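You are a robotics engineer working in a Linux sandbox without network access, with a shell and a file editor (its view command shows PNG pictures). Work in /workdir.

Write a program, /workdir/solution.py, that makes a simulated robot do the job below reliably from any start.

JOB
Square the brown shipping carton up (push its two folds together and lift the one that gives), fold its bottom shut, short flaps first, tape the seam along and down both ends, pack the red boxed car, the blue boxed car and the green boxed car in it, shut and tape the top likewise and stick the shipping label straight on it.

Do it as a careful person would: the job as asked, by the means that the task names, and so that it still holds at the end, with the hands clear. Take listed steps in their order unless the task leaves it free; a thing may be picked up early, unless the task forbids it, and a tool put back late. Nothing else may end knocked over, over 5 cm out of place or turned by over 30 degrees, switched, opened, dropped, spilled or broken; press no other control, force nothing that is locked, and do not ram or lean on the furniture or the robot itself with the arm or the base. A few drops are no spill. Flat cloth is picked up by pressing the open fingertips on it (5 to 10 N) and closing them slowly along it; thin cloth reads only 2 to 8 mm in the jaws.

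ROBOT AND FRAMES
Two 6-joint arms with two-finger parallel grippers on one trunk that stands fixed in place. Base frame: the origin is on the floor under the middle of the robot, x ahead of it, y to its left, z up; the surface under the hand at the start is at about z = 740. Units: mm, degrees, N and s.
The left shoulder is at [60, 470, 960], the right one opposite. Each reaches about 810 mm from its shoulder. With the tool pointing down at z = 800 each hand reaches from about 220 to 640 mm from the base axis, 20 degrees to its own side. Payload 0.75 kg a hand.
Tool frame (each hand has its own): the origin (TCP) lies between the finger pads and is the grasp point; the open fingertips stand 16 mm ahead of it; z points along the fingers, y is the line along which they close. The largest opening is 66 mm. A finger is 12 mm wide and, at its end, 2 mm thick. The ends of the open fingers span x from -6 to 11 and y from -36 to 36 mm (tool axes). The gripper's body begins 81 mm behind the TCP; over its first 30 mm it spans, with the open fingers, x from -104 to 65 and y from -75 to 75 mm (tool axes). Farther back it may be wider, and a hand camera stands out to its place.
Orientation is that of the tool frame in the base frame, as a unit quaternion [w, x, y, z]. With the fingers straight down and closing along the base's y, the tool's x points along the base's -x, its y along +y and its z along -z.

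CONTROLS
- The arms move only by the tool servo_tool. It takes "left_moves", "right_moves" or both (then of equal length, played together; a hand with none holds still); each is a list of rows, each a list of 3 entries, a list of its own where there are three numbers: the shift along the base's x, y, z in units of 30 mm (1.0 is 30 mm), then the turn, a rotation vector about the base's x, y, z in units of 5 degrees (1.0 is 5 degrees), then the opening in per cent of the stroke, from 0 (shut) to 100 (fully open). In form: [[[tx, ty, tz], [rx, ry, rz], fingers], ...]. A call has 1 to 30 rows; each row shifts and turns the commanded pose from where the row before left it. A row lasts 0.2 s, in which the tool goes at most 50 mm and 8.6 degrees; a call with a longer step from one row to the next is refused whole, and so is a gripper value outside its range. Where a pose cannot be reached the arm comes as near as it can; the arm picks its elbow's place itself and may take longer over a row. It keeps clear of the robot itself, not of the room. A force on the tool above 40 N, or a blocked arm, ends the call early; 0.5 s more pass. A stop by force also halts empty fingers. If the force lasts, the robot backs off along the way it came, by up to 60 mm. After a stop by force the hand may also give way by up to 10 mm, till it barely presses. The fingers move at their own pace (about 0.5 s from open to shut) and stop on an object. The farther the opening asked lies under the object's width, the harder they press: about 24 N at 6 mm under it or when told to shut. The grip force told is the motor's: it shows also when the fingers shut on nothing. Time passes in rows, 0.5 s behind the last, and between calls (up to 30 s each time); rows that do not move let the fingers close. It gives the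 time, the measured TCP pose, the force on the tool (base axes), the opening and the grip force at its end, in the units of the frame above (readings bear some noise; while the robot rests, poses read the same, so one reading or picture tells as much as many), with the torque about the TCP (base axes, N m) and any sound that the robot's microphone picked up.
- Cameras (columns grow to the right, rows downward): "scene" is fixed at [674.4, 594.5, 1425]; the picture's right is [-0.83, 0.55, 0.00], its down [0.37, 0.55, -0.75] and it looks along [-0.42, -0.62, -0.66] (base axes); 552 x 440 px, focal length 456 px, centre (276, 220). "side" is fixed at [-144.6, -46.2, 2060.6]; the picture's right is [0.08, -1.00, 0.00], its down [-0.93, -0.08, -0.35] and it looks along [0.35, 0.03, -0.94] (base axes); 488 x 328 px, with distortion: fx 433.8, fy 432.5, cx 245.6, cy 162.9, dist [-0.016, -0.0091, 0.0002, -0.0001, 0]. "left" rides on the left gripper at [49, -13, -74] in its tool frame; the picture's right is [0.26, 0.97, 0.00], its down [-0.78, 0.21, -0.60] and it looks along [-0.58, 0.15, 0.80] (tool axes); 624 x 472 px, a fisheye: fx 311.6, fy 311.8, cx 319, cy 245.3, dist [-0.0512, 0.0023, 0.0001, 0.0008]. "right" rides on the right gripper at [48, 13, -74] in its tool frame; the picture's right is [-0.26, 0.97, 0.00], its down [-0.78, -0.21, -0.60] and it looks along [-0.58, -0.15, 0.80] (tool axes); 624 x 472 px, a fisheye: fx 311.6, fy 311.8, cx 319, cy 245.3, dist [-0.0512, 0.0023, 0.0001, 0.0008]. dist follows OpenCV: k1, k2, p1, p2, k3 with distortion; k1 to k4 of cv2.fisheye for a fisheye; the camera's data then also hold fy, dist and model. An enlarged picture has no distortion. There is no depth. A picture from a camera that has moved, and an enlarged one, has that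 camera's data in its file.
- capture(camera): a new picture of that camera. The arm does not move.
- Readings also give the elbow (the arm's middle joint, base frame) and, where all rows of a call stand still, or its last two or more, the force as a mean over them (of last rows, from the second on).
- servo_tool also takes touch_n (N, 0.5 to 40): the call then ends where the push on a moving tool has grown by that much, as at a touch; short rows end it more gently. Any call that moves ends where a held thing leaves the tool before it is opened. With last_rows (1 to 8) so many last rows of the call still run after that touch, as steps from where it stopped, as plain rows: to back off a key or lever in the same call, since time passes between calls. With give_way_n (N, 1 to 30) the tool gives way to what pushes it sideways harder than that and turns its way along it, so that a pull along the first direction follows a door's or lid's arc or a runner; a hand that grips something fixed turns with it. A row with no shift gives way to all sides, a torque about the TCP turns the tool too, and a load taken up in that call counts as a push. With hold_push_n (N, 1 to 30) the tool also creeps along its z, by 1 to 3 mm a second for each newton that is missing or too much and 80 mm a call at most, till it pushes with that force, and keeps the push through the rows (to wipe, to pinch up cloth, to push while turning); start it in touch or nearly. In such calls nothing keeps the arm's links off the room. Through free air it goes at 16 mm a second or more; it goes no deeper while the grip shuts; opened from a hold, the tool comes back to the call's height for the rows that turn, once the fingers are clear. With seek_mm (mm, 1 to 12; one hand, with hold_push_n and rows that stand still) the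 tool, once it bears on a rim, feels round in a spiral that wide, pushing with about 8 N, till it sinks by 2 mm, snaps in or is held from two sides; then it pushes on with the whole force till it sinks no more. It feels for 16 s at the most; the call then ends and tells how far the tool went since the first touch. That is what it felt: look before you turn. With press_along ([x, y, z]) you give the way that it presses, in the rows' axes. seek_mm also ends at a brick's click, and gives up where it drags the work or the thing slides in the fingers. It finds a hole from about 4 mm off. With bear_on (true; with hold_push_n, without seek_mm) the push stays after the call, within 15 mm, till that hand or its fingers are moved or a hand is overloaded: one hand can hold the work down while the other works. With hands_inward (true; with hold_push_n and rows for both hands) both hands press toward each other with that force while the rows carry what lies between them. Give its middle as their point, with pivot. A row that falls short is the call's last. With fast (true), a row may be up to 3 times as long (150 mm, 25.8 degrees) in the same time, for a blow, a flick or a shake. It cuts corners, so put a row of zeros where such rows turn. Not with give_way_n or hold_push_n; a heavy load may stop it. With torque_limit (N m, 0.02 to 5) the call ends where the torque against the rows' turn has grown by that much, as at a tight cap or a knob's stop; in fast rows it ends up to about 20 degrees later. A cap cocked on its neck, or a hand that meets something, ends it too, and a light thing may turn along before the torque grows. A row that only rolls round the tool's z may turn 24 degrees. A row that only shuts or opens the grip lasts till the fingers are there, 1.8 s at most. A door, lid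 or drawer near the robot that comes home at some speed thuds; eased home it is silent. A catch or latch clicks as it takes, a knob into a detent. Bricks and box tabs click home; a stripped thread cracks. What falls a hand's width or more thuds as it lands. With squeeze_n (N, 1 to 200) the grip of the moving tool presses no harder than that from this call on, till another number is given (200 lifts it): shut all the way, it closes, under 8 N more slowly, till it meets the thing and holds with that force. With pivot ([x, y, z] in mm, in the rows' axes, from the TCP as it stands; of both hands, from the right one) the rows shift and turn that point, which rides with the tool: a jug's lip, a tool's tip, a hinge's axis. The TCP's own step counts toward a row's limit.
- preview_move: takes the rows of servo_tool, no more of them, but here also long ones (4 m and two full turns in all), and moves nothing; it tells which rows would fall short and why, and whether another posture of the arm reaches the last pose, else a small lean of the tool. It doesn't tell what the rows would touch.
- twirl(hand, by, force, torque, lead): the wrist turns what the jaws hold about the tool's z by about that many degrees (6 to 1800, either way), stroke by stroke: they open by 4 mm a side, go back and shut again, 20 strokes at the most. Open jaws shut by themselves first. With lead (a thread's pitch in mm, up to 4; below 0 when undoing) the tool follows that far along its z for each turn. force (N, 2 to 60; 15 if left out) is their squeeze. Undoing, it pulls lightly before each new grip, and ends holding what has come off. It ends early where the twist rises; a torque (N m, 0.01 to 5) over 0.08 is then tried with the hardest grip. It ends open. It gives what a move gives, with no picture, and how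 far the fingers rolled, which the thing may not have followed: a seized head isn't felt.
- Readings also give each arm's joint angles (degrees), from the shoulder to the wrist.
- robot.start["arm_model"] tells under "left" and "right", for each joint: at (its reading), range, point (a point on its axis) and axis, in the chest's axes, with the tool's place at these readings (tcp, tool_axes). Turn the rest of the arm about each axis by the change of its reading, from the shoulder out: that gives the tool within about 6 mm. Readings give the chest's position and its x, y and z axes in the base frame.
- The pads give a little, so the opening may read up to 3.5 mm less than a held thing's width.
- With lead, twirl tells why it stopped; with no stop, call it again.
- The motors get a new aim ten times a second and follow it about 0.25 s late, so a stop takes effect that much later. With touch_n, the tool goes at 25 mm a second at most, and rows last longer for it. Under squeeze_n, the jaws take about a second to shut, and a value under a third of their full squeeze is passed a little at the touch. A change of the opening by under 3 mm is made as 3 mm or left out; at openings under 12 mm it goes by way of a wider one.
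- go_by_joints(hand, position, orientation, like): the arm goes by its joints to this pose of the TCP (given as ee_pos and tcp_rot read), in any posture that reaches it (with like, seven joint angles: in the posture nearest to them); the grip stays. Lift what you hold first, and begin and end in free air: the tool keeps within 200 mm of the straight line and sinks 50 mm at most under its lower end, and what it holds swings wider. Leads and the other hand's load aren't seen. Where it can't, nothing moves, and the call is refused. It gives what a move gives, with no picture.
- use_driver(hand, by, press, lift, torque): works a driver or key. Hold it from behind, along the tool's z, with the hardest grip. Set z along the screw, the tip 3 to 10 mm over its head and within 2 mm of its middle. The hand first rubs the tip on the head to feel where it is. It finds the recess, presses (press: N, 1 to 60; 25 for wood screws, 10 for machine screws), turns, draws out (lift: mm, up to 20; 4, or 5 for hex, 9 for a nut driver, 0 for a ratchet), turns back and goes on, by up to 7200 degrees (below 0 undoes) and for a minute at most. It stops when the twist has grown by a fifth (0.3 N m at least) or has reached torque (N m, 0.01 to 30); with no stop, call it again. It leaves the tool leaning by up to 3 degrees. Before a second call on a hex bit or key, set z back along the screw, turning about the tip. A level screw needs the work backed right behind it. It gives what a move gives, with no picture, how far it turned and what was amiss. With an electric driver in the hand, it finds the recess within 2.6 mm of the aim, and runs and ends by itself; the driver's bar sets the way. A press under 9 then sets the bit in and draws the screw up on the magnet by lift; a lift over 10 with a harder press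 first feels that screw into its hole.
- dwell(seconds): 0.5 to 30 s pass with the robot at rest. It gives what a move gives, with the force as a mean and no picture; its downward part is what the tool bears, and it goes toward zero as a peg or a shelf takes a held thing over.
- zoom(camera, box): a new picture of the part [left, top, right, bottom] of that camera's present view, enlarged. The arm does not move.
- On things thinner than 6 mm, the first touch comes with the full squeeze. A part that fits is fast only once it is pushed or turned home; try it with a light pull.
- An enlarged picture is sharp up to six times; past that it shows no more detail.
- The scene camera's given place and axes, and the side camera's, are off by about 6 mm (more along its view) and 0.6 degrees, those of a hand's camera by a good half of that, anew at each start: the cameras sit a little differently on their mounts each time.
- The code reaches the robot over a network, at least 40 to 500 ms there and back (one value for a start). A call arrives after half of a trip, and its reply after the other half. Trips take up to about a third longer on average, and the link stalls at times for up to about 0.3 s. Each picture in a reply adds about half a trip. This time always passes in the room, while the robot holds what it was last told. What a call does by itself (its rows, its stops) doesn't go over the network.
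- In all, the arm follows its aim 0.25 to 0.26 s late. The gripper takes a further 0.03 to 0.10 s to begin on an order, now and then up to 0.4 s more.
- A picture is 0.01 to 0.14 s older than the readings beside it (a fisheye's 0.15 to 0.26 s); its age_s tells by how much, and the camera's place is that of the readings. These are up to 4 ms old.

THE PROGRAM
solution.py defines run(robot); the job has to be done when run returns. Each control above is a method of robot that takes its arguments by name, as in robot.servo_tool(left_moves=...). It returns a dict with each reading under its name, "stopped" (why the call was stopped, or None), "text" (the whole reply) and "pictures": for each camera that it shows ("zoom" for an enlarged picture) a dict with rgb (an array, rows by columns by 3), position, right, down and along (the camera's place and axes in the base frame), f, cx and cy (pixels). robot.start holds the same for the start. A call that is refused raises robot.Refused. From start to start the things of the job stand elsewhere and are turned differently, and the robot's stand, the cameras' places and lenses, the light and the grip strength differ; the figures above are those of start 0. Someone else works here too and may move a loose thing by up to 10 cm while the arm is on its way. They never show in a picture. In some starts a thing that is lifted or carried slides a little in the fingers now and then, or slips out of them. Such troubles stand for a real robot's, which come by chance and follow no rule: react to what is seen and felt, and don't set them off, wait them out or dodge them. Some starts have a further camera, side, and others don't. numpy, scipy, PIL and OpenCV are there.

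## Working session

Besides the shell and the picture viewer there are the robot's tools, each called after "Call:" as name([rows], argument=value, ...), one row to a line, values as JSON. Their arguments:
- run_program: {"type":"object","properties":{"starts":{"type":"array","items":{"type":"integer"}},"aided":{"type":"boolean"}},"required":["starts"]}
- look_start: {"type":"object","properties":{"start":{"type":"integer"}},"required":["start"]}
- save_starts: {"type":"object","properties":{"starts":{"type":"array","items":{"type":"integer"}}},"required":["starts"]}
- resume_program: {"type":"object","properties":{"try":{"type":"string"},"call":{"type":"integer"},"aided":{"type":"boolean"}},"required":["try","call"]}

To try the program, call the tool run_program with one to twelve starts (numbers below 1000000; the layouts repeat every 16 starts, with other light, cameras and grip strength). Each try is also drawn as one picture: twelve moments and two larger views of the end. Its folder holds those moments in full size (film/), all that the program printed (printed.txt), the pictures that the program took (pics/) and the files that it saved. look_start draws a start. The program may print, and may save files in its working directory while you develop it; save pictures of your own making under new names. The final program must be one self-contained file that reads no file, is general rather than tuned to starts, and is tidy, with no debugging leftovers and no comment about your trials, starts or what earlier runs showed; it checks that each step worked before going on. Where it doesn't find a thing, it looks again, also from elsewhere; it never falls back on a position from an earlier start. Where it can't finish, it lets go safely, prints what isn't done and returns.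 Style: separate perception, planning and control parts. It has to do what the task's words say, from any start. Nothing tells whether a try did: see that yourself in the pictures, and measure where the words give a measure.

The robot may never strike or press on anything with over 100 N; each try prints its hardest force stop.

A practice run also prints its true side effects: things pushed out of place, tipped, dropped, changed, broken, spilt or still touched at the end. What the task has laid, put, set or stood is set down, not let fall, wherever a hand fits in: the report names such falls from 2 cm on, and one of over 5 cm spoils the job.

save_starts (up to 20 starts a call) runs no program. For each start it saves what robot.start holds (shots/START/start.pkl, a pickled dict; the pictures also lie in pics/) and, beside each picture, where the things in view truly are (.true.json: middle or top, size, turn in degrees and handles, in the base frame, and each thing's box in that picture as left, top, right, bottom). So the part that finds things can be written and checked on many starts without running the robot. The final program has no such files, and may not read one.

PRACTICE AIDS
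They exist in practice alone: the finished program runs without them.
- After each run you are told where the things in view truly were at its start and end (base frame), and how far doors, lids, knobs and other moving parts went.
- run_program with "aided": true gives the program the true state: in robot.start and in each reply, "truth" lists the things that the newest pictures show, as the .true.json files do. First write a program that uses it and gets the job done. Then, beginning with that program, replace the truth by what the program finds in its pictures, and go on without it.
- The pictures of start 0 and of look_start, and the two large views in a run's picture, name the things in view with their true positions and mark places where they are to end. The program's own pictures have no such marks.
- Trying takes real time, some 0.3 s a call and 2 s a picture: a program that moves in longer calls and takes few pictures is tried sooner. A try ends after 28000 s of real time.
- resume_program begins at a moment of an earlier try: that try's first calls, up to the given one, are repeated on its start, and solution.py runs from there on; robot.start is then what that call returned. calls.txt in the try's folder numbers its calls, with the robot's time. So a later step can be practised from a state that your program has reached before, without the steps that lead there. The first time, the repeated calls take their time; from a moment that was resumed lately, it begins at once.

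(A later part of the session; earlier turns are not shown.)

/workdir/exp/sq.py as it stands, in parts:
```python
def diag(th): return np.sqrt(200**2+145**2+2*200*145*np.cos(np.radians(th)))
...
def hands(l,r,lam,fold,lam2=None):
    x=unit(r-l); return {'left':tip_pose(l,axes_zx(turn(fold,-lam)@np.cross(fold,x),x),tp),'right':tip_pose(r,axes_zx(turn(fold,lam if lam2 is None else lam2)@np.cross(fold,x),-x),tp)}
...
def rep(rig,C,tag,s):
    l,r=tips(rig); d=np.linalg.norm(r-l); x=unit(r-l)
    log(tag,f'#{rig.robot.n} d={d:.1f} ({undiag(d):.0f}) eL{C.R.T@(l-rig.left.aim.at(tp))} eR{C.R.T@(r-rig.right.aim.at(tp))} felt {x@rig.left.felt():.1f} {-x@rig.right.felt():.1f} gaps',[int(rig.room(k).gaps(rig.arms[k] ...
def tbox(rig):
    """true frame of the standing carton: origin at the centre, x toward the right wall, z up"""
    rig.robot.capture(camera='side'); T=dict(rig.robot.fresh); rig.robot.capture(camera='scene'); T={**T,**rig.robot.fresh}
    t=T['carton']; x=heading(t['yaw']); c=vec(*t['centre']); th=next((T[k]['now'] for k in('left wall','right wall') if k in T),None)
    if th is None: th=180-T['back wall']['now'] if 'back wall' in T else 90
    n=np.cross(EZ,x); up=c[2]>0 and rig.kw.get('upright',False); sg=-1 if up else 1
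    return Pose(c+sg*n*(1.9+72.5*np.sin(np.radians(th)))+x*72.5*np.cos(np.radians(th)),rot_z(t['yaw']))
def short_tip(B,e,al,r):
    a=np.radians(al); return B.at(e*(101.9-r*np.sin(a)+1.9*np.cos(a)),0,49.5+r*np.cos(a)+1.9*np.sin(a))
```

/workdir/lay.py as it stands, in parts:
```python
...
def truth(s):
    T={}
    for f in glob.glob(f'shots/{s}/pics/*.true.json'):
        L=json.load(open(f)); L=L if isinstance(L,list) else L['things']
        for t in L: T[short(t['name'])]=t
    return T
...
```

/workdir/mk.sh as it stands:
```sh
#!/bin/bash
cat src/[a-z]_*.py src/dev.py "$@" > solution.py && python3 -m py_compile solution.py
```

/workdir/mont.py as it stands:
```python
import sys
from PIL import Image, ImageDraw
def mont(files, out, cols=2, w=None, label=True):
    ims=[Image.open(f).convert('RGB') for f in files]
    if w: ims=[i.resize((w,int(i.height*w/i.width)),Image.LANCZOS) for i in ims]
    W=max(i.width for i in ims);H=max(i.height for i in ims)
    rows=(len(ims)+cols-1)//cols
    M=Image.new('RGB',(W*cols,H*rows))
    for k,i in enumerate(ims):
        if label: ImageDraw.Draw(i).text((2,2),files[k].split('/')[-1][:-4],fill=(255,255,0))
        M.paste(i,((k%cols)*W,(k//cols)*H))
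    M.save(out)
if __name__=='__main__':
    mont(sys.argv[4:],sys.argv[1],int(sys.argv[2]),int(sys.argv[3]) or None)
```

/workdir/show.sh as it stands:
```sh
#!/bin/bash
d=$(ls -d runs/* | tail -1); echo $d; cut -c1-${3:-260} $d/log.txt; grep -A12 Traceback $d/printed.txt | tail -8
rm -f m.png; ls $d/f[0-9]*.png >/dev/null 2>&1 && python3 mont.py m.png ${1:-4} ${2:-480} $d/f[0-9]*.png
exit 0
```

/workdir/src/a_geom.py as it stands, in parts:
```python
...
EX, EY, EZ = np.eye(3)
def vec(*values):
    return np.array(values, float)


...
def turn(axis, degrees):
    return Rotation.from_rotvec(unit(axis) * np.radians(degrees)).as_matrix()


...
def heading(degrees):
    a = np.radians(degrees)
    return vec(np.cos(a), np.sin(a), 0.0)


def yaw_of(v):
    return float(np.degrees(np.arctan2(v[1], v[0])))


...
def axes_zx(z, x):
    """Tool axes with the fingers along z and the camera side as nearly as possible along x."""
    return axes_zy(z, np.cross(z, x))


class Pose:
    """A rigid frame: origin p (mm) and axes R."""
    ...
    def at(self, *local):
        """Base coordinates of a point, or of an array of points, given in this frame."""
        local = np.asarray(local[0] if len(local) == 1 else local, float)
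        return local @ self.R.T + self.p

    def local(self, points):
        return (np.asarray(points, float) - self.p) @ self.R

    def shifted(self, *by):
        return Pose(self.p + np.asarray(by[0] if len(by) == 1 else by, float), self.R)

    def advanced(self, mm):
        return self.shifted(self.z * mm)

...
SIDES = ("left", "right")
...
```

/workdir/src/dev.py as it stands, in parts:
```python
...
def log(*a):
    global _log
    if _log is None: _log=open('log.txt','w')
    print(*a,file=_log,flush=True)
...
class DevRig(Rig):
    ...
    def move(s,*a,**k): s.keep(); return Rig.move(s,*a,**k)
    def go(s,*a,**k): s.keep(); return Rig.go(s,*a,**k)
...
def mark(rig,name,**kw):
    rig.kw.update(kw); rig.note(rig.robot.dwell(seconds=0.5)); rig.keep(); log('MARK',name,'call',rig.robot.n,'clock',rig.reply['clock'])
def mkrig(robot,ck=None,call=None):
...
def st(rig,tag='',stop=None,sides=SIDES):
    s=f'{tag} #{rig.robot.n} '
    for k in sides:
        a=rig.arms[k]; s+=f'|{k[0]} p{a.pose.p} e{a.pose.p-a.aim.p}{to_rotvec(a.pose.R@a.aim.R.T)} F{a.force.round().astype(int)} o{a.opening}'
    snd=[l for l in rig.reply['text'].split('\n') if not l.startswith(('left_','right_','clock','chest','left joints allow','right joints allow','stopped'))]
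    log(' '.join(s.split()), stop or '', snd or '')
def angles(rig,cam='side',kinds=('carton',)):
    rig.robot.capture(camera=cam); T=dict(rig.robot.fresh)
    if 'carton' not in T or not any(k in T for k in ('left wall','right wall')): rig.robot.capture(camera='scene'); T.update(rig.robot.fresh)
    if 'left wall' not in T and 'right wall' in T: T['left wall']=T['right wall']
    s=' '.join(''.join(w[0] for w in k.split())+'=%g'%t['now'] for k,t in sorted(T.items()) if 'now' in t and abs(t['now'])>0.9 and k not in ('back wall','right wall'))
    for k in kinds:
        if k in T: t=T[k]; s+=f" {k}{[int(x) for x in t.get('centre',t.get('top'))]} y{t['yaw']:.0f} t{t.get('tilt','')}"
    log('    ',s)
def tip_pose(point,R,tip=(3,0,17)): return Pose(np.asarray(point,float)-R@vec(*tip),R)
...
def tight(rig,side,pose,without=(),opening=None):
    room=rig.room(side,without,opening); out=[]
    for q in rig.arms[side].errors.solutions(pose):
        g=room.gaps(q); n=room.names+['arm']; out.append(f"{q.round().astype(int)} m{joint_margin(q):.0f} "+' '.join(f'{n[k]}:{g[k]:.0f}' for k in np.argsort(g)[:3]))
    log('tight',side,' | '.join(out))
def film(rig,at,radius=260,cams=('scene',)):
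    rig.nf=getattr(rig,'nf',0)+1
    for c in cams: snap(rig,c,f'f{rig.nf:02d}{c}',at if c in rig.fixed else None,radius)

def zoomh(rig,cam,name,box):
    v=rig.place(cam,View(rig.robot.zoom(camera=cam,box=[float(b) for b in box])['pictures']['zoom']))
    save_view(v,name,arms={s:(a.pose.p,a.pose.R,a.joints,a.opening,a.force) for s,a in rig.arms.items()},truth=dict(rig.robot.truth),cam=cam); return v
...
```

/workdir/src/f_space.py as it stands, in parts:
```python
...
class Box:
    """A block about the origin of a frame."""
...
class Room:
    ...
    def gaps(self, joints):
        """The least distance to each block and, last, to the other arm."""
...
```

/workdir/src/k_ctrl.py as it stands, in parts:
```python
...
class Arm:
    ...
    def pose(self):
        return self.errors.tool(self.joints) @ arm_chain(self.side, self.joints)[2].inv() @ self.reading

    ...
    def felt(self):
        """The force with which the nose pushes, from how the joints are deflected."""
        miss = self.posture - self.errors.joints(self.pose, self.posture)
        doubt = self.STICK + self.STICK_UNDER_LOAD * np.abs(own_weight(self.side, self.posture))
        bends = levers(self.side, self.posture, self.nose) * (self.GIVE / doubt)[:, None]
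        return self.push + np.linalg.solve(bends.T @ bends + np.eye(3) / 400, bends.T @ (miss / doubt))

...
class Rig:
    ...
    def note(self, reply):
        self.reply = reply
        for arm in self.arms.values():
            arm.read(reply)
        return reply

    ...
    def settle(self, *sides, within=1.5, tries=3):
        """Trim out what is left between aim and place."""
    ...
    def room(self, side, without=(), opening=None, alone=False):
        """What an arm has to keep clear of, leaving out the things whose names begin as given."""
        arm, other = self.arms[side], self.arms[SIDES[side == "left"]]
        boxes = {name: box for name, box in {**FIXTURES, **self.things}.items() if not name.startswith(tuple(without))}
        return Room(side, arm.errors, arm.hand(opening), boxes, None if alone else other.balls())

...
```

```bash
cd /workdir; ./show.sh 4 420
```

```text
runs/043_start1
th105 f3.2 #96 d=204.1 (110) eL[5.6 0.6 1.4] eR[-2.9 -5.8  2.2] felt 4.3 3.2 gaps [104, 61] 
     lw=111.8 carton[349, 31, 905] y-120 t90
th118 f3.2 #98 d=174.9 (122) eL[5.2 0.1 0.3] eR[-2.7 -4.2  2. ] felt 2.1 3.1 gaps [99, 53] 
     lw=124 carton[348, 19, 894] y-123 t90
th124 f3.0 #100 d=161.6 (127) eL[4.5 0.6 2.8] eR[-1.9 -3.5  1. ] felt 4.3 4.0 gaps [89, 45] 
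     lw=129.5 carton[349, 13, 885] y-124 t90
th110 f2 #102 d=194.3 (114) eL[5.  1.5 3.4] eR[-2.2 -3.4  2.3] felt 3.0 2.8 gaps [69, 28] 
     lw=115.9 carton[349, 27, 866] y-121 t90
th100 f1 #104 d=220.0 (103) eL[3.9 2.1 3.8] eR[-0.9 -1.2  2.8] felt 1.6 2.6 gaps [53, 18] 
     lw=104.7 carton[352, 36, 866] y-118 t90
th90 f0 #106 d=243.6 (92) eL[2.8 2.7 3.2] eR[-0.2  1.   2.7] felt 2.5 1.7 gaps [51, 15] 
     lw=93.8 carton[356, 44, 866] y-114 t90
th40 f0 #108 d=321.1 (44) eL[3.1 2.1 3. ] eR[ 0.1 -0.2  0.1] felt 1.3 1.2 gaps [45, 12] 
     lw=87.8 carton[356, 49, 866] y-112 t90
[423.9  18.6 866. ] -112.0
tight left [ 28  33  65  31  80 -86] m37 carton:8 leaflet:210 robot:210 | [  28   33   65 -149  -81   94] m24 carton:8 leaflet:210 robot:210
tight right [ 46   9 102  16  37 -40] m61 carton:8 red tape gun:174 arm:178 | [  46    9  102 -164  -43  140] m11 carton:8 red tape gun:174 arm:178
MARK short call 119 clock 191.1
a0 #122 |l p[467.7 128.5 974.3] e[0.7 3.1 0.9][-0. 0. 0.1] F[-10 6 -2] o30.0|r p[381.2 -88.7 975. ] e[ 0.4 -0.5 1.6][ 0.2 -0.3 0.3] F[-6 -7 -1] o30.0  
     lw=85.2 carton[359, 54, 866] y-111 t90
a30 #124 |l p[461.6 109.5 970.9] e[3.1 5.2 2.6][-0. 0.1 0.3] F[-12 9 -1] o30.0|r p[390.4 -68.1 969. ] e[ 1.1 -1. 0.7][-0.1 -0.2 0.1] F[-8 -8 -2] o30.0  
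     lbf=4 lw=55.6 rbf=4 carton[350, 52, 866] y-77 t90
a60 #126 |l p[456.9 96. 955.1] e[3.8 5.2 4.1][-0.4 -0.2 0.7] F[3 0 5] o30.0|r p[395.9 -55.3 951.4] e[ 1.2 -1.7 0.4][-0.4 -0.2 -0.1] F[-6 -8 0] o30.0  
     lbf=1.9 lw=43 rbf=2.2 carton[350, 48, 866] y-62 t90
a90 #128 |l p[457. 92.8 936.5] e[4.9 4.4 6.2][-0.3 -0.2 0.9] F[2 1 7] o30.0|r p[396.3 -52.4 931.2] e[ 0.6 -1.2 0.9][ 0.2 -0.1 0.1] F[0 0 4] o30.0  
     lbf=1.5 lw=41.5 rbf=1.5 carton[350, 46, 866] y-58 t90
rel #132 |l p[463.2 114.1 972. ] e[2. 3.1 0.6][-0.3 0.2 0.4] F[ 1 -1 -6] o30.0|r p[386.6 -73.8 971.5] e[ 0.1 -0. 0.1][-0.1 -0.2 0.5] F[ 8 9 -2] o30.0  
     lbf=1.4 lw=57.5 rbf=1.4 carton[357, 34, 877] y-54 t86
a130 #134 |l p[459.8 96.7 937.8] e[ 2.6 -4.5 27.2][-2.5 -0.4 1.5] F[ 3 -1 23] o30.9|r p[391.1 -64.1 912.6] e[ 0.6 -0.1 2.1][ 0.3 -0.4 0.2] F[ 6 8 -1] o30.0  
     lbf=1.4 lw=64.1 rbf=1.3 carton[384, -30, 869] y-40 t91
rel #138 |l p[462.8 114.8 972.8] e[1.6 3.9 1.4][-0.1 0. 0.5] F[ 0 -1 -6] o30.0|r p[385.3 -72.8 971. ] e[-1.2 1.1 -0.3][ 0. -0.5 0.2] F[ 8 9 -2] o30.0  
     lbf=1.4 lw=60.1 rbf=1.3 carton[399, -33, 866] y-30 t90
MARK end call 140 clock 209.4
```

```bash
cd /workdir; cat > exp/e29.py <<'E'
def run(robot):
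    rig=mkrig(robot,'043_start1',119); B=rig.kw['B']
    E={'left':-1,'right':1}; tq=vec(-2.5,0,17)
    R={k:axes_zx(turn(B.y,e*33)@-EZ,e*B.x) for k,e in E.items()}
    P=lambda al,r: {k:tip_pose(short_tip(B,e,al,r),R[k],tq) for k,e in E.items()}
    def rp(tag,s):
        rig.robot.capture(camera='side'); T=rig.robot.fresh
        log(tag,rig.reply['clock'],[B.local(a.pose.at(tq)) for a in rig.arms.values()],[(B.local(T[k]['pivot']),T[k]['now']) for k in('left bottom flap','right bottom flap') if k in T],[T[k]['now'] for k in T if 'wall' in k][:1],[(B.R.T@a.felt()).round() for a in rig.arms.values()],s or '')
    rp('0',None)
    for al in (-6,-3,0,3,6):
        s=rig.move(P(al,62),speed=30,rest=1); rp(f'a{al}',s)
        if al==0:
            zoomh(rig,'left','f00l',(150,120,500,380)); zoomh(rig,'right','f00r',(150,120,500,380)); film(rig,B.p,220)
    for k in range(2): rig.note(rig.robot.dwell(seconds=2)); rp('dwell',None)
    for al in (10,14):
        s=rig.move(P(al,62),speed=30,rest=1); rp(f'a{al}',s)
    for k in range(2): rig.note(rig.robot.dwell(seconds=2)); rp('dwell',None)
    film(rig,B.p,220)
E
./mk.sh exp/sq.py exp/e29.py
```

```text
(no output)
```

Call:
resume_program(try="043_start1", call=119, aided=true)

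```text
start 1: the program ran to its end; ended at 213 s after 27 calls; force stops 0; side effects: ship carton left bottom is still touched; ship carton right bottom is still touched; picture: runs/044_start1/film.png
truly, at the start (base frame, mm): brown shipping carton middle [495.0, 66.0, 742.0], turned -103.0 degrees; red boxed car middle [405.0, 366.0, 761.0], turned -53.0 degrees; brown shipping carton inside top [449.0, 76.0, 816.0], turned -103.0 degrees; blue boxed car middle [659.0, 246.0, 761.0], turned -18.0 degrees; green boxed car middle [543.0, 375.0, 761.0], turned -80.0 degrees; shipping label middle [643.0, -376.0, 815.0], turned -59.0 degrees; brown shipping carton left bottom flap middle [417.0, 112.0, 748.0], turned to 0.0 degrees (shut 90.0, open 0.0); brown shipping carton back bottom flap middle [375.0, -56.0, 751.0], turned to 0.0 degrees (shut 90.0, open 0.0); brown shipping carton front bottom flap middle [407.0, 86.0, 742.0], turned to 0.0 degrees (shut 90.0, open 0.0); brown shipping carton left wall middle [501.0, 93.0, 748.0], turned to 2.0 degrees (shut 90.0, open 0.0); brown shipping carton back wall middle [463.0, -75.0, 751.0], turned to 178.0 degrees (shut 90.0, open 0.0); brown shipping carton left top flap middle [585.0, 74.0, 748.0], turned to 0.0 degrees (shut 90.0, open 0.0); brown shipping carton front top flap middle [583.0, 46.0, 742.0], turned to 0.0 degrees (shut 90.0, open 0.0); brown shipping carton back top flap middle [551.0, -95.0, 751.0], turned to 0.0 degrees (shut 90.0, open 0.0)
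truly, at the end (base frame, mm): brown shipping carton middle [374.0, 44.0, 866.0], turned -88.0 degrees; red boxed car middle [405.0, 366.0, 761.0], turned -53.0 degrees; brown shipping carton inside top [448.0, 47.0, 914.0], turned -88.0 degrees; blue boxed car middle [659.0, 246.0, 761.0], turned -18.0 degrees; green boxed car middle [543.0, 375.0, 761.0], turned -80.0 degrees; shipping label middle [643.0, -376.0, 815.0], turned -59.0 degrees; brown shipping carton left bottom flap middle [439.0, 117.0, 953.0], turned to 4.2 degrees (shut 90.0, open 0.0); brown shipping carton right bottom flap middle [447.0, -81.0, 953.0], turned to 4.1 degrees (shut 90.0, open 0.0); brown shipping carton front bottom flap middle [374.0, 44.0, 957.0], turned to -0.0 degrees (shut 90.0, open 0.0); brown shipping carton left wall middle [440.0, 120.0, 866.0], turned to 66.5 degrees (shut 90.0, open 0.0); brown shipping carton right wall middle [446.0, -84.0, 866.0], turned to 66.5 degrees (shut 90.0, open 0.0); brown shipping carton back bottom flap middle [513.0, -9.0, 957.0], turned to 0.0 degrees (shut 90.0, open 0.0); brown shipping carton back wall middle [513.0, -9.0, 866.0], turned to 113.5 degrees (shut 90.0, open 0.0); brown shipping carton left top flap middle [440.0, 120.0, 780.0], turned to 0.0 degrees (shut 90.0, open 0.0); brown shipping carton right top flap middle [446.0, -84.0, 780.0], turned to 0.0 degrees (shut 90.0, open 0.0); brown shipping carton front top flap middle [374.0, 44.0, 776.0], turned to 0.3 degrees (shut 90.0, open 0.0)
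truly, parts that move: brown shipping carton left bottom flap turns from 90 (shut) to 0 (open) degrees: 0 at the start, 0 to 4.2 on the way, 4.2 at the end; brown shipping carton back bottom flap turns from 90 (shut) to 0 (open) degrees: 0 at the start, 0 to 0 on the way, 0 at the end; brown shipping carton front bottom flap turns from 90 (shut) to 0 (open) degrees: 0 at the start, 0 to 0 on the way, -0 at the end; brown shipping carton left wall turns from 90 (shut) to 0 (open) degrees: 2 at the start, 2 to 129.5 on the way, 66.5 at the end; brown shipping carton back wall turns from 90 (shut) to 0 (open) degrees: 178 at the start, 50.5 to 178 on the way, 113.5 at the end; brown shipping carton left top flap turns from 90 (shut) to 0 (open) degrees: 0 at the start, 0 to 0 on the way, 0 at the end; brown shipping carton front top flap turns from 90 (shut) to 0 (open) degrees: 0 at the start, 0 to 0.4 on the way, 0.3 at the end; brown shipping carton back top flap turns from 90 (shut) to 0 (open) degrees: 0 at the start, 0 to 0 on the way, 0 at the end
```

```bash
cd /workdir; ./show.sh 4 420 330 | sed 's/array//g'
```

```text
runs/044_start1
0 191.1 [([-116.4,    0.2,   93.2]), ([114.2,   0.5,  94. ])] [(([-101.8,   -0. ,   50. ]), 0.0), (([101.5,   1.2,  50. ]), -0.0)] [87.8] [([ 1.,  1., -1.]), ([-3.,  1., -8.])] 
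a-6 192.9 [([-113.7,    0.5,  113.9]), ([109. ,   0.2, 112.1])] [(([-101.8,   -0. ,   50. ]), 0.0), (([101.5,   1.2,  50. ]), -0.0)] [87.8] [([ 3.,  6., -5.]), ([-4.,  1., -7.])] 
a-3 194.2 [([-110.3,    0.1,  114.2]), ([106.7,   0.3, 112.3])] [(([-102.8,   -0.4,   50. ]), 0.0), (([101.5,   1.2,  50. ]), 0.1)] [87.3] [([ 3.,  5., -3.]), ([-3.,  1., -4.])] 
a0 195.3 [([-107.4,    1.2,  114.6]), ([103.6,   1.6, 112.4])] [(([-106.3,    0.3,   50. ]), 0.3), (([97.2,  3.8, 50. ]), 0.4)] [83.9] [([ 2.,  2., -3.]), ([-5.,  1., -7.])] 
a3 197.7 [([-106.7,    1.8,  114.8]), ([100.6,   0.5, 112.6])] [(([-106.8,   -1. ,   50. ]), 1.4), (([96.7,  7.9, 50. ]), 1.6)] [83.6] [([ 3.,  2., -3.]), ([-2.,  1., -3.])] 
a6 198.9 [([-104.9,    1.4,  114.2]), ([ 97.4,   1.8, 112.8])] [(([-107. ,   -8.6,   50. ]), 2.4), (([95.5, 16.1, 50. ]), 2.4)] [82.7] [([ 4.,  4., -5.]), ([-5.,  1., -6.])] 
dwell 201.7 [([-104.6,    1.8,  114.4]), ([ 97.1,   1.7, 112.8])] [(([-107. ,   -8.6,   50. ]), 2.5), (([95.5, 16.1, 50. ]), 2.6)] [82.7] [([ 4.,  5., -5.]), ([-6.,  1., -6.])] 
dwell 204.5 [([-104.7,    2.2,  114.4]), ([ 97.1,   1.8, 113. ])] [(([-107. ,   -8.6,   50. ]), 2.6), (([95.5, 16.1, 50. ]), 2.8)] [82.7] [([ 4.,  4., -4.]), ([-7.,  1., -7.])] 
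a10 205.7 [([-101.6,    1.7,  113.4]), ([ 93.4,   2. , 111.4])] [(([-106.1,  -13.6,   50. ]), 4.2), (([92.3, 32. , 50. ]), 4.1)] [77.4] [([ 5.,  7., -6.]), ([-5.,  1., -4.])] 
a14 207.1 [([-96.4,   1.3, 113.2]), ([ 88.2,   2.6, 110.7])] [(([-100.5,  -22.1,   50. ]), 4.2), (([87.2, 58. , 50. ]), 4.1)] [67.2] [([ 5.,  6., -5.]), ([-5.,  1., -4.])] 
dwell 209.9 [([-95.7,   2.6, 113.4]), ([ 87.9,   2.7, 111. ])] [(([-100.5,  -22.1,   50. ]), 4.2), (([87.2, 58. , 50. ]), 4.1)] [66.9] [([ 4.,  4., -4.]), ([-5.,  1., -4.])] 
dwell 212.7 [([-95.8,   3.2, 113.5]), ([ 87.7,   2.6, 111.2])] [(([-100.1,  -23.1,   50. ]), 4.2), (([86.8, 58.9, 50. ]), 4.1)] [66.5] [([ 3.,  2., -3.]), ([-6.,  1., -5.])] 
```

```bash
cd /workdir; cat > exp/e30.py <<'E'
def run(robot):
    rig=mkrig(robot,'033_start1/ck_table'); C=Pose(*rig.kw['C']); u,v=C.x,C.y; a=rig.right
    rig.move({k:b.aim.shifted(0,0,60) for k,b in rig.arms.items()},pushes={k:0*EZ for k in SIDES})
    def where():
        rig.robot.capture(camera='side'); return vec(*rig.robot.truth['carton']['centre']), rig.robot.truth['carton']['yaw']
    for name,vv in (('wall',0),('flap',-90)):
      for lean,tq in ((0,vec(3,0,17)),(33,vec(-2.5,0,17)),(-20,vec(9,0,17))):
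        R=axes_zx(turn(v,-lean)@-EZ,-u) if lean<=0 else axes_zx(turn(v,-lean)@-EZ,-u)
        R=axes_zx(turn(v,lean)@-EZ,u); a.nose=tq
        R=axes_zx(turn(u,lean)@-EZ,-v)
        P=lambda du,z: tip_pose(C.at(90+du,vv,z),R,tq)
        rig.go('right',P(0,30),grip=30); rig.move({'right':P(0,10)},speed=60,pushes={'right':-7*EZ},rest=1); c0=where(); p0=a.pose.at(tq)
        rig.move({'right':P(25,10)},speed=40,rest=1); c1=where(); p1=a.pose.at(tq)
        log(name,lean,'low corner z',[round(C.local(a.pose.at(x,0,17))[2],1) for x in(-2.5,9)],'tip',C.R.T@(p1-p0),'carton',C.R.T@(c1[0]-c0[0]),c1[1]-c0[1],'felt',C.R.T@a.felt())
        rig.move({'right':P(0,10)},speed=40,rest=1); rig.move({'right':P(0,30)},pushes={'right':0*EZ})
E
./mk.sh exp/sq.py exp/e30.py
```

```text
(no output)
```

Call:
resume_program(try="033_start1", call=58, aided=true)

```text
start 1: the program crashed; ended at 119 s after 1 calls; force stops 0; side effects: none; picture: runs/045_start1/film.png
truly, at the start (base frame, mm): brown shipping carton middle [495.0, 66.0, 742.0], turned -103.0 degrees; red boxed car middle [405.0, 366.0, 761.0], turned -53.0 degrees; brown shipping carton inside top [449.0, 76.0, 816.0], turned -103.0 degrees; blue boxed car middle [659.0, 246.0, 761.0], turned -18.0 degrees; green boxed car middle [543.0, 375.0, 761.0], turned -80.0 degrees; shipping label middle [643.0, -376.0, 815.0], turned -59.0 degrees; brown shipping carton left bottom flap middle [417.0, 112.0, 748.0], turned to 0.0 degrees (shut 90.0, open 0.0); brown shipping carton back bottom flap middle [375.0, -56.0, 751.0], turned to 0.0 degrees (shut 90.0, open 0.0); brown shipping carton front bottom flap middle [407.0, 86.0, 742.0], turned to 0.0 degrees (shut 90.0, open 0.0); brown shipping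 carton left wall middle [501.0, 93.0, 748.0], turned to 2.0 degrees (shut 90.0, open 0.0); brown shipping carton back wall middle [463.0, -75.0, 751.0], turned to 178.0 degrees (shut 90.0, open 0.0); brown shipping carton left top flap middle [585.0, 74.0, 748.0], turned to 0.0 degrees (shut 90.0, open 0.0); brown shipping carton front top flap middle [583.0, 46.0, 742.0], turned to 0.0 degrees (shut 90.0, open 0.0); brown shipping carton back top flap middle [551.0, -95.0, 751.0], turned to 0.0 degrees (shut 90.0, open 0.0)
truly, at the end (base frame, mm): brown shipping carton middle [495.0, 66.0, 742.0], turned -103.0 degrees; red boxed car middle [405.0, 366.0, 761.0], turned -53.0 degrees; brown shipping carton inside top [449.0, 76.0, 816.0], turned -103.0 degrees; blue boxed car middle [659.0, 246.0, 761.0], turned -18.0 degrees; green boxed car middle [543.0, 375.0, 761.0], turned -80.0 degrees; shipping label middle [643.0, -376.0, 815.0], turned -59.0 degrees; brown shipping carton left wall middle [501.0, 93.0, 748.0], turned to 2.0 degrees (shut 90.0, open 0.0); brown shipping carton back wall middle [463.0, -75.0, 751.0], turned to 178.0 degrees (shut 90.0, open 0.0); brown shipping carton left bottom flap middle [417.0, 112.0, 748.0], turned to 0.0 degrees (shut 90.0, open 0.0); brown shipping carton left top flap middle [585.0, 74.0, 748.0], turned to 0.0 degrees (shut 90.0, open 0.0); brown shipping carton back bottom flap middle [375.0, -56.0, 751.0], turned to 0.0 degrees (shut 90.0, open 0.0); brown shipping carton front bottom flap middle [407.0, 86.0, 742.0], turned to 0.0 degrees (shut 90.0, open 0.0); brown shipping carton back top flap middle [551.0, -95.0, 751.0], turned to 0.0 degrees (shut 90.0, open 0.0); brown shipping carton front top flap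 middle [583.0, 46.0, 742.0], turned to 0.0 degrees (shut 90.0, open 0.0); red tape gun middle [402.0, -348.0, 769.0], turned -70.0 degrees; label feeder middle [666.0, -362.0, 777.0], turned -59.0 degrees
truly, parts that move: brown shipping carton left bottom flap turns from 90 (shut) to 0 (open) degrees: 0 at the start, 0 to 0 on the way, 0 at the end; brown shipping carton back bottom flap turns from 90 (shut) to 0 (open) degrees: 0 at the start, 0 to 0 on the way, 0 at the end; brown shipping carton front bottom flap turns from 90 (shut) to 0 (open) degrees: 0 at the start, 0 to 0 on the way, 0 at the end; brown shipping carton left wall turns from 90 (shut) to 0 (open) degrees: 2 at the start, 2 to 2 on the way, 2 at the end; brown shipping carton back wall turns from 90 (shut) to 0 (open) degrees: 178 at the start, 178 to 178 on the way, 178 at the end; brown shipping carton left top flap turns from 90 (shut) to 0 (open) degrees: 0 at the start, 0 to 0 on the way, 0 at the end; brown shipping carton front top flap turns from 90 (shut) to 0 (open) degrees: 0 at the start, 0 to 0 on the way, 0 at the end; brown shipping carton back top flap turns from 90 (shut) to 0 (open) degrees: 0 at the start, 0 to 0 on the way, 0 at the end
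Traceback (most recent call last):
  File "solution.py", line 1139, in run
    rig.go('right',P(0,30),grip=30); rig.move({'right':P(0,10)},speed=60,pushes={'right':-7*EZ},rest=1); c0=where(); p0=a.pose.at(tq)
    ~~~~~~^^^^^^^^^^^^^^^^^^^^^^^^^
  File "solution.py", line 1027, in go
    def go(s,*a,**k): s.keep(); return Rig.go(s,*a,**k)
                                       ~~~~~~^^^^^^^^^^
  File "solution.py", line 865, in go
    raise Trouble(f"the {side} arm finds no way")
<run_path>.Trouble: the right arm finds no way
```

```bash
cd /workdir; ./show.sh 4 420 330 | sed 's/array//g;s/np.float64//g'
```

```text
runs/045_start1
  File "solution.py", line 1139, in run
    rig.go('right',P(0,30),grip=30); rig.move({'right':P(0,10)},speed=60,pushes={'right':-7*EZ},rest=1); c0=where(); p0=a.pose.at(tq)
    ~~~~~~^^^^^^^^^^^^^^^^^^^^^^^^^
  File "solution.py", line 1027, in go
    def go(s,*a,**k): s.keep(); return Rig.go(s,*a,**k)
                                       ~~~~~~^^^^^^^^^^
  File "solution.py", line 865, in go
    raise Trouble(f"the {side} arm finds no way")cut: runs/045_start1/log.txt: No such file or directory
```

```bash
cd /workdir; sed -i 's/C.at(90+du,vv,z)/C.at(170+du,vv,z)/; s/R=axes_zx(turn(u,lean)@-EZ,-v)/R=axes_zx(turn(u,lean)@-EZ,v if lean else v)/' exp/e30.py; ./mk.sh exp/sq.py exp/e30.py
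```

```text
(no output)
```

Call:
resume_program(try="033_start1", call=58, aided=true)

```text
start 1: the program ran to its end; ended at 175 s after 44 calls; force stops 0; side effects: none; picture: runs/046_start1/film.png
truly, at the start (base frame, mm): brown shipping carton middle [495.0, 66.0, 742.0], turned -103.0 degrees; red boxed car middle [405.0, 366.0, 761.0], turned -53.0 degrees; brown shipping carton inside top [449.0, 76.0, 816.0], turned -103.0 degrees; blue boxed car middle [659.0, 246.0, 761.0], turned -18.0 degrees; green boxed car middle [543.0, 375.0, 761.0], turned -80.0 degrees; shipping label middle [643.0, -376.0, 815.0], turned -59.0 degrees; brown shipping carton left bottom flap middle [417.0, 112.0, 748.0], turned to 0.0 degrees (shut 90.0, open 0.0); brown shipping carton back bottom flap middle [375.0, -56.0, 751.0], turned to 0.0 degrees (shut 90.0, open 0.0); brown shipping carton front bottom flap middle [407.0, 86.0, 742.0], turned to 0.0 degrees (shut 90.0, open 0.0); brown shipping carton left wall middle [501.0, 93.0, 748.0], turned to 2.0 degrees (shut 90.0, open 0.0); brown shipping carton back wall middle [463.0, -75.0, 751.0], turned to 178.0 degrees (shut 90.0, open 0.0); brown shipping carton left top flap middle [585.0, 74.0, 748.0], turned to 0.0 degrees (shut 90.0, open 0.0); brown shipping carton front top flap middle [583.0, 46.0, 742.0], turned to 0.0 degrees (shut 90.0, open 0.0); brown shipping carton back top flap middle [551.0, -95.0, 751.0], turned to 0.0 degrees (shut 90.0, open 0.0)
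truly, at the end (base frame, mm): brown shipping carton middle [509.0, 70.0, 742.0], turned -101.0 degrees; red boxed car middle [405.0, 366.0, 761.0], turned -53.0 degrees; brown shipping carton inside top [463.0, 79.0, 816.0], turned -101.0 degrees; blue boxed car middle [659.0, 246.0, 761.0], turned -18.0 degrees; green boxed car middle [543.0, 375.0, 761.0], turned -80.0 degrees; shipping label middle [643.0, -376.0, 815.0], turned -59.0 degrees; brown shipping carton back bottom flap middle [393.0, -54.0, 750.0], turned to 0.5 degrees (shut 90.0, open 0.0); brown shipping carton left wall middle [515.0, 97.0, 748.0], turned to 2.0 degrees (shut 90.0, open 0.0); brown shipping carton back wall middle [481.0, -72.0, 751.0], turned to 178.0 degrees (shut 90.0, open 0.0); brown shipping carton left bottom flap middle [430.0, 114.0, 748.0], turned to 0.0 degrees (shut 90.0, open 0.0); brown shipping carton left top flap middle [599.0, 80.0, 748.0], turned to 0.0 degrees (shut 90.0, open 0.0); brown shipping carton front bottom flap middle [421.0, 88.0, 742.0], turned to 0.0 degrees (shut 90.0, open 0.0); brown shipping carton front top flap middle [598.0, 52.0, 742.0], turned to -0.0 degrees (shut 90.0, open 0.0); brown shipping carton back top flap middle [569.0, -90.0, 751.0], turned to 0.0 degrees (shut 90.0, open 0.0); red tape gun middle [402.0, -348.0, 769.0], turned -70.0 degrees; carton leaflet middle [868.0, 84.0, 873.0], turned -91.0 degrees
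truly, parts that move: brown shipping carton left bottom flap turns from 90 (shut) to 0 (open) degrees: 0 at the start, 0 to 0 on the way, 0 at the end; brown shipping carton back bottom flap turns from 90 (shut) to 0 (open) degrees: 0 at the start, 0 to 0.5 on the way, 0.5 at the end; brown shipping carton front bottom flap turns from 90 (shut) to 0 (open) degrees: 0 at the start, 0 to 0 on the way, 0 at the end; brown shipping carton left wall turns from 90 (shut) to 0 (open) degrees: 2 at the start, 2 to 2 on the way, 2 at the end; brown shipping carton back wall turns from 90 (shut) to 0 (open) degrees: 178 at the start, 178 to 178 on the way, 178 at the end; brown shipping carton left top flap turns from 90 (shut) to 0 (open) degrees: 0 at the start, 0 to 0 on the way, 0 at the end; brown shipping carton front top flap turns from 90 (shut) to 0 (open) degrees: 0 at the start, 0 to 0 on the way, -0 at the end; brown shipping carton back top flap turns from 90 (shut) to 0 (open) degrees: 0 at the start, 0 to 0 on the way, 0 at the end
```

```bash
cd /workdir; ./show.sh 4 420 330 | sed 's/array//g;s/np.float64//g'
```

```text
runs/046_start1
wall 0 low corner z [(12.2), (12.3)] tip [19.  -3.5 -0. ] carton [17.4 -4.1  0. ] 0.0 felt [ 4.2 -0.9 -8.7]
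wall 33 low corner z [(12.3), (18.6)] tip [15.1 -3.8 -0. ] carton [12.8 -2.1  0. ] 0.0 felt [  1.5   1.7 -11.3]
wall -20 low corner z [(16.0), (12.1)] tip [17.3 -4.1  0. ] carton [14.  -2.9  0. ] 0.0 felt [ 1.2  0.9 -2.8]
flap 0 low corner z [(11.1), (11.2)] tip [19.1 -1.7 -0.2] carton [15.2 -7.7  0. ] 2.0 felt [ 4.2 -0.6 -7.3]
flap 33 low corner z [(11.0), (17.3)] tip [18.  -1.6  0.1] carton [12.2 -8.4  0. ] 2.0 felt [ 2.1  0.7 -8.5]
flap -20 low corner z [(15.0), (11.1)] tip [20.  -3.3  0.1] carton [ 15.1 -11.9   0. ] 3.0 felt [-0.6  1.5 -6. ]
```

```bash
cd /workdir; cat > exp/e31.py <<'E'
def run(robot):
    rig=mkrig(robot,'043_start1',119); B=rig.kw['B']
    E={'left':-1,'right':1}
    for lean,tq,z in ((80,vec(-2.5,0,17),30),(55,vec(-2.5,0,17),30),(33,vec(-2.5,0,17),70)):
        B=tbox(rig); rig.things['carton']=Box(B,(215,160,253)); log(B.p,yaw_of(B.x))
        R={k:axes_zx(turn(B.y,e*lean)@-EZ,e*B.x-EZ) for k,e in E.items()}
        P=lambda out,h: {k:tip_pose(B.at(e*(103.8+out),0,z+h),R[k],tq) for k,e in E.items()}
        for k in SIDES: rig.arms[k].nose=tq; rig.go(k,P(15,0)[k],grip=50)
        rig.settle(*SIDES)
        rig.move(P(0,0),speed=30,rest=1); angles(rig)
        s=rig.move(pushes={k:-e*3*B.x for k,e in E.items()},rest=1); st(rig,'push',s); angles(rig)
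        s=rig.move(P(0,20),speed=40,rest=1); st(rig,'lift',s); angles(rig)
        rig.note(rig.robot.dwell(seconds=2)); angles(rig)
        s=rig.move(P(0,0),speed=40,rest=1); rig.move(P(20,0),pushes={k:0*EZ for k in E},speed=40)
E
./mk.sh exp/sq.py exp/e31.py
```

```text
(no output)
```

Call:
resume_program(try="043_start1", call=119, aided=true)

```text
start 1: the program ran to its end; ended at 256 s after 52 calls; force stops 0; side effects: none; picture: runs/047_start1/film.png
truly, at the start (base frame, mm): brown shipping carton middle [495.0, 66.0, 742.0], turned -103.0 degrees; red boxed car middle [405.0, 366.0, 761.0], turned -53.0 degrees; brown shipping carton inside top [449.0, 76.0, 816.0], turned -103.0 degrees; blue boxed car middle [659.0, 246.0, 761.0], turned -18.0 degrees; green boxed car middle [543.0, 375.0, 761.0], turned -80.0 degrees; shipping label middle [643.0, -376.0, 815.0], turned -59.0 degrees; brown shipping carton left bottom flap middle [417.0, 112.0, 748.0], turned to 0.0 degrees (shut 90.0, open 0.0); brown shipping carton back bottom flap middle [375.0, -56.0, 751.0], turned to 0.0 degrees (shut 90.0, open 0.0); brown shipping carton front bottom flap middle [407.0, 86.0, 742.0], turned to 0.0 degrees (shut 90.0, open 0.0); brown shipping carton left wall middle [501.0, 93.0, 748.0], turned to 2.0 degrees (shut 90.0, open 0.0); brown shipping carton back wall middle [463.0, -75.0, 751.0], turned to 178.0 degrees (shut 90.0, open 0.0); brown shipping carton left top flap middle [585.0, 74.0, 748.0], turned to 0.0 degrees (shut 90.0, open 0.0); brown shipping carton front top flap middle [583.0, 46.0, 742.0], turned to 0.0 degrees (shut 90.0, open 0.0); brown shipping carton back top flap middle [551.0, -95.0, 751.0],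 turned to 0.0 degrees (shut 90.0, open 0.0)
truly, at the end (base frame, mm): brown shipping carton middle [359.0, 27.0, 866.0], turned -72.0 degrees; red boxed car middle [405.0, 366.0, 761.0], turned -53.0 degrees; brown shipping carton inside top [429.0, 50.0, 914.0], turned -72.0 degrees; blue boxed car middle [659.0, 246.0, 761.0], turned -18.0 degrees; green boxed car middle [543.0, 375.0, 761.0], turned -80.0 degrees; shipping label middle [643.0, -376.0, 815.0], turned -59.0 degrees; brown shipping carton right bottom flap middle [463.0, -74.0, 953.0], turned to 0.9 degrees (shut 90.0, open 0.0); brown shipping carton left bottom flap middle [402.0, 119.0, 953.0], turned to 1.5 degrees (shut 90.0, open 0.0); brown shipping carton right wall middle [463.0, -74.0, 866.0], turned to 67.8 degrees (shut 90.0, open 0.0); brown shipping carton left wall middle [402.0, 120.0, 866.0], turned to 67.8 degrees (shut 90.0, open 0.0); brown shipping carton back bottom flap middle [507.0, 18.0, 957.0], turned to 0.0 degrees (shut 90.0, open 0.0); brown shipping carton front bottom flap middle [359.0, 27.0, 957.0], turned to -0.0 degrees (shut 90.0, open 0.0); brown shipping carton back wall middle [507.0, 18.0, 866.0], turned to 112.2 degrees (shut 90.0, open 0.0); brown shipping carton right top flap middle [463.0, -74.0, 780.0], turned to 0.0 degrees (shut 90.0, open 0.0); brown shipping carton left top flap middle [402.0, 120.0, 780.0], turned to 0.0 degrees (shut 90.0, open 0.0); brown shipping carton back top flap middle [506.0, 18.0, 776.0], turned to 1.1 degrees (shut 90.0, open 0.0)
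truly, parts that move: brown shipping carton left bottom flap turns from 90 (shut) to 0 (open) degrees: 0 at the start, 0 to 1.7 on the way, 1.5 at the end; brown shipping carton back bottom flap turns from 90 (shut) to 0 (open) degrees: 0 at the start, 0 to 0 on the way, 0 at the end; brown shipping carton front bottom flap turns from 90 (shut) to 0 (open) degrees: 0 at the start, 0 to 0 on the way, -0 at the end; brown shipping carton left wall turns from 90 (shut) to 0 (open) degrees: 2 at the start, 2 to 89 on the way, 67.8 at the end; brown shipping carton back wall turns from 90 (shut) to 0 (open) degrees: 178 at the start, 91 to 178 on the way, 112.2 at the end; brown shipping carton left top flap turns from 90 (shut) to 0 (open) degrees: 0 at the start, 0 to 0 on the way, 0 at the end; brown shipping carton front top flap turns from 90 (shut) to 0 (open) degrees: 0 at the start, -2.1 to 0.3 on the way, -0.9 at the end; brown shipping carton back top flap turns from 90 (shut) to 0 (open) degrees: 0 at the start, 0 to 1.2 on the way, 1.1 at the end
```

```bash
cd /workdir; ./show.sh 4 420 230 | sed 's/array//g;s/np.float64//g'
```

```text
runs/047_start1
[423.9  18.6 866. ] -112.0
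     lw=87.5 carton[358, 50, 866] y-111 t90
push #130 |l p[468.7 131.5 895.7] e[-0.5 0.8 -0.8][-0.1 -0.2 0.1] F[12 -1 -7] o50.1|r p[382.8 -94. 896.2] e[ 4.2 -0.4 -0.3][ 0.2 -0. -0.5] F[-2 -5 3] o50.1  
     lw=88.7 carton[358, 48, 867] y-111 t90
lift #132 |l p[467.4 131.9 913.7] e[-1.8 1.1 -2.8][-0.3 0.4 0. ] F[ 7 0 -7] o50.1|r p[381.6 -93.6 913.9] e[ 3. 0. -2.6][-0.1 0.1 -0.2] F[ 6 2 -10] o50.1  
     lw=88.9 carton[356, 48, 884] y-111 t90
     lw=88.9 carton[356, 48, 885] y-111 t90
[425.4  19.8 866. ] -111.0
     lw=85.2 carton[360, 54, 866] y-110 t90
push #147 |l p[465.9 128.8 907.4] e[-2.3 -2.2 3.7][-0.5 -0. -0.3] F[-2 3 -4] o50.1|r p[382. -88.7 904.6] e[-0.8 2.8 0.9][ 0.1 -0. -0.2] F[-4 -5 2] o50.1  
     lw=76.6 carton[353, 49, 866] y-98 t90
lift #149 |l p[463.4 128.1 923.2] e[-4.8 -2.9 -0.5][-0.3 0.7 -0.5] F[ 0 0 -7] o50.1|r p[380.7 -88.8 924.3] e[-2. 2.7 0.6][0.2 0.2 0.4] F[ 2 0 -6] o50.1  
     lw=75.1 carton[353, 48, 866] y-96 t90
     lw=74.7 carton[353, 48, 866] y-96 t90
[428.2  23.8 866. ] -94.0
     btf=1.2 lw=72.1 carton[358, 37, 866] y-83 t90
push #164 |l p[433.2 130.8 949.8] e[-3. -7.9 0.9][-0.4 0.3 -0. ] F[-8 6 0] o50.1|r p[418.9 -86.4 952.3] e[-1.2 4.6 3.5][0.4 0.2 0. ] F[-5 -5 2] o50.1  
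     ftf=-1 lw=69.3 carton[358, 27, 866] y-73 t90
lift #166 |l p[432.5 130.5 968.2] e[-3.7 -8.2 -0.7][-0.2 0.2 -0.3] F[ 0 -1 -7] o50.1|r p[418.2 -86.1 968.5] e[-1.9 5. -0.4][0.4 0. 0.5] F[ 2 0 -6] o50.1  
     ftf=-1 lw=68.9 carton[358, 27, 866] y-73 t90
     ftf=-1 lw=68.9 carton[358, 27, 866] y-73 t90
```

```bash
cd /workdir; cat > exp/e32.py <<'E'
def run(robot):
    rig=mkrig(robot,'041_start1',95); C=rig.kw['C']; u,v=C.x,C.y
    def hold(th,z,f,speed=60,x=heading(-78)):
        m=vec(425,20,740+z); d=diag(th); w=np.cross(EZ,x)
        return rig.move(hands(m-x*d/2,m+x*d/2,90,-EZ),pushes={'left':f*x+.5*EZ,'right':-f*x+.5*EZ},speed=speed,spin=25,rest=1)
    for th,z,f in ((105,190,3.2),(124,180,3.2),(135,175,3.2),(115,165,2),(102,152,1),(92,150,0),(40,150,0)):
        s=hold(th,z,f); rep(rig,C,f'th{th} f{f}',s)
        if s: return
    B=tbox(rig); log(B.p,yaw_of(B.x)); rig.things['carton']=Box(B,(215,160,253))
    E={'left':-1,'right':1}; tq=vec(3.2,0,17)
    P=lambda al,r,lam: {k:tip_pose(short_tip(B,e,al,r),axes_zx(turn(B.y,e*lam)@-EZ,EZ-e*B.x),tq).advanced(-5.8*abs(np.sin(np.radians(90-al-lam)))) for k,e in E.items()}
    N=lambda al,f: {k:f*(-e*B.x*np.cos(np.radians(al))-EZ*np.sin(np.radians(al))) for k,e in E.items()}
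    for k in SIDES:
        rig.arms[k].nose=tq; tight(rig,k,P(-15,55,80)[k]); rig.go(k,P(-15,55,80)[k],grip=50)
    rig.settle(*SIDES); mark(rig,'short',B=B); angles(rig)
    def rp(tag,s): log(tag,rig.robot.n,[(B.R.T@(a.pose.p-a.aim.p)).round() for a in rig.arms.values()],[(B.R.T@a.felt()).round() for a in rig.arms.values()],int(rig.room('left',('carton',)).gaps(rig.left.posture)[-1]),s or ''); angles(rig)
    for al,r,lam,f in ((0,55,80,0),(8,55,76,5),(20,55,66,5),(40,55,48,5),(65,53,30,5),(90,50,20,5)):
        s=rig.move(P(al,r,lam),pushes=N(al,f),speed=40,rest=1); rp(f'a{al}',s)
        if s: return
    film(rig,B.p,220,cams=('left','scene')); mark(rig,'90')
    rig.move({k:[P(60,53,30)[k],P(20,55,40)[k]] for k in E},pushes=N(0,0),speed=60,rest=2); rp('rel',s)
    s=rig.move({k:[P(60,42,30)[k],P(90,38,33)[k],P(110,33,33)[k],P(130,30,33)[k]] for k in E},pushes=N(110,8),speed=40,rest=2); rp('a130',s)
    film(rig,B.p,220,cams=('left','scene'))
    rig.move({k:[P(90,38,33)[k],P(60,42,33)[k],P(20,45,40)[k]] for k in E},pushes=N(0,0),speed=60,rest=2); rp('rel',s)
    mark(rig,'end'); angles(rig)
E
./mk.sh exp/sq.py exp/e32.py
```

```text
(no output)
```

Call:
resume_program(try="041_start1", call=95, aided=true)

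```text
start 1: the program ran to its end; ended at 203 s after 48 calls; force stops 0; side effects: none; picture: runs/048_start1/film.png
truly, at the start (base frame, mm): brown shipping carton middle [495.0, 66.0, 742.0], turned -103.0 degrees; red boxed car middle [405.0, 366.0, 761.0], turned -53.0 degrees; brown shipping carton inside top [449.0, 76.0, 816.0], turned -103.0 degrees; blue boxed car middle [659.0, 246.0, 761.0], turned -18.0 degrees; green boxed car middle [543.0, 375.0, 761.0], turned -80.0 degrees; shipping label middle [643.0, -376.0, 815.0], turned -59.0 degrees; brown shipping carton left bottom flap middle [417.0, 112.0, 748.0], turned to 0.0 degrees (shut 90.0, open 0.0); brown shipping carton back bottom flap middle [375.0, -56.0, 751.0], turned to 0.0 degrees (shut 90.0, open 0.0); brown shipping carton front bottom flap middle [407.0, 86.0, 742.0], turned to 0.0 degrees (shut 90.0, open 0.0); brown shipping carton left wall middle [501.0, 93.0, 748.0], turned to 2.0 degrees (shut 90.0, open 0.0); brown shipping carton back wall middle [463.0, -75.0, 751.0], turned to 178.0 degrees (shut 90.0, open 0.0); brown shipping carton left top flap middle [585.0, 74.0, 748.0], turned to 0.0 degrees (shut 90.0, open 0.0); brown shipping carton front top flap middle [583.0, 46.0, 742.0], turned to 0.0 degrees (shut 90.0, open 0.0); brown shipping carton back top flap middle [551.0, -95.0, 751.0], turned to 0.0 degrees (shut 90.0, open 0.0)
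truly, at the end (base frame, mm): brown shipping carton middle [360.0, 53.0, 866.0], turned -111.0 degrees; red boxed car middle [405.0, 366.0, 761.0], turned -53.0 degrees; brown shipping carton inside top [429.0, 26.0, 914.0], turned -111.0 degrees; blue boxed car middle [659.0, 246.0, 761.0], turned -18.0 degrees; green boxed car middle [543.0, 375.0, 761.0], turned -80.0 degrees; shipping label middle [643.0, -376.0, 815.0], turned -59.0 degrees; brown shipping carton left bottom flap middle [451.0, 86.0, 928.0], turned to 70.8 degrees (shut 90.0, open 0.0); brown shipping carton right bottom flap middle [405.0, -42.0, 931.0], turned to 65.1 degrees (shut 90.0, open 0.0); brown shipping carton left wall middle [465.0, 118.0, 866.0], turned to 87.2 degrees (shut 90.0, open 0.0); brown shipping carton right wall middle [391.0, -72.0, 866.0], turned to 87.2 degrees (shut 90.0, open 0.0); brown shipping carton back bottom flap middle [497.0, -8.0, 957.0], turned to -1.5 degrees (shut 90.0, open 0.0); brown shipping carton front bottom flap middle [359.0, 53.0, 957.0], turned to -1.5 degrees (shut 90.0, open 0.0); brown shipping carton back wall middle [496.0, -7.0, 866.0], turned to 92.8 degrees (shut 90.0, open 0.0); brown shipping carton left top flap middle [465.0, 118.0, 780.0], turned to 0.0 degrees (shut 90.0, open 0.0); brown shipping carton right top flap middle [391.0, -72.0, 780.0], turned to 0.0 degrees (shut 90.0, open 0.0); brown shipping carton back top flap middle [496.0, -8.0, 776.0], turned to -0.5 degrees (shut 90.0, open 0.0)
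truly, parts that move: brown shipping carton left bottom flap turns from 90 (shut) to 0 (open) degrees: 0 at the start, 0 to 128.7 on the way, 70.8 at the end; brown shipping carton back bottom flap turns from 90 (shut) to 0 (open) degrees: 0 at the start, -1.5 to 0 on the way, -1.5 at the end; brown shipping carton front bottom flap turns from 90 (shut) to 0 (open) degrees: 0 at the start, -1.5 to 0 on the way, -1.5 at the end; brown shipping carton left wall turns from 90 (shut) to 0 (open) degrees: 2 at the start, 2 to 135 on the way, 87.2 at the end; brown shipping carton back wall turns from 90 (shut) to 0 (open) degrees: 178 at the start, 45 to 178 on the way, 92.8 at the end; brown shipping carton left top flap turns from 90 (shut) to 0 (open) degrees: 0 at the start, 0 to 0 on the way, 0 at the end; brown shipping carton front top flap turns from 90 (shut) to 0 (open) degrees: 0 at the start, 0 to 1.6 on the way, 1.6 at the end; brown shipping carton back top flap turns from 90 (shut) to 0 (open) degrees: 0 at the start, -0.5 to 0.1 on the way, -0.5 at the end
```

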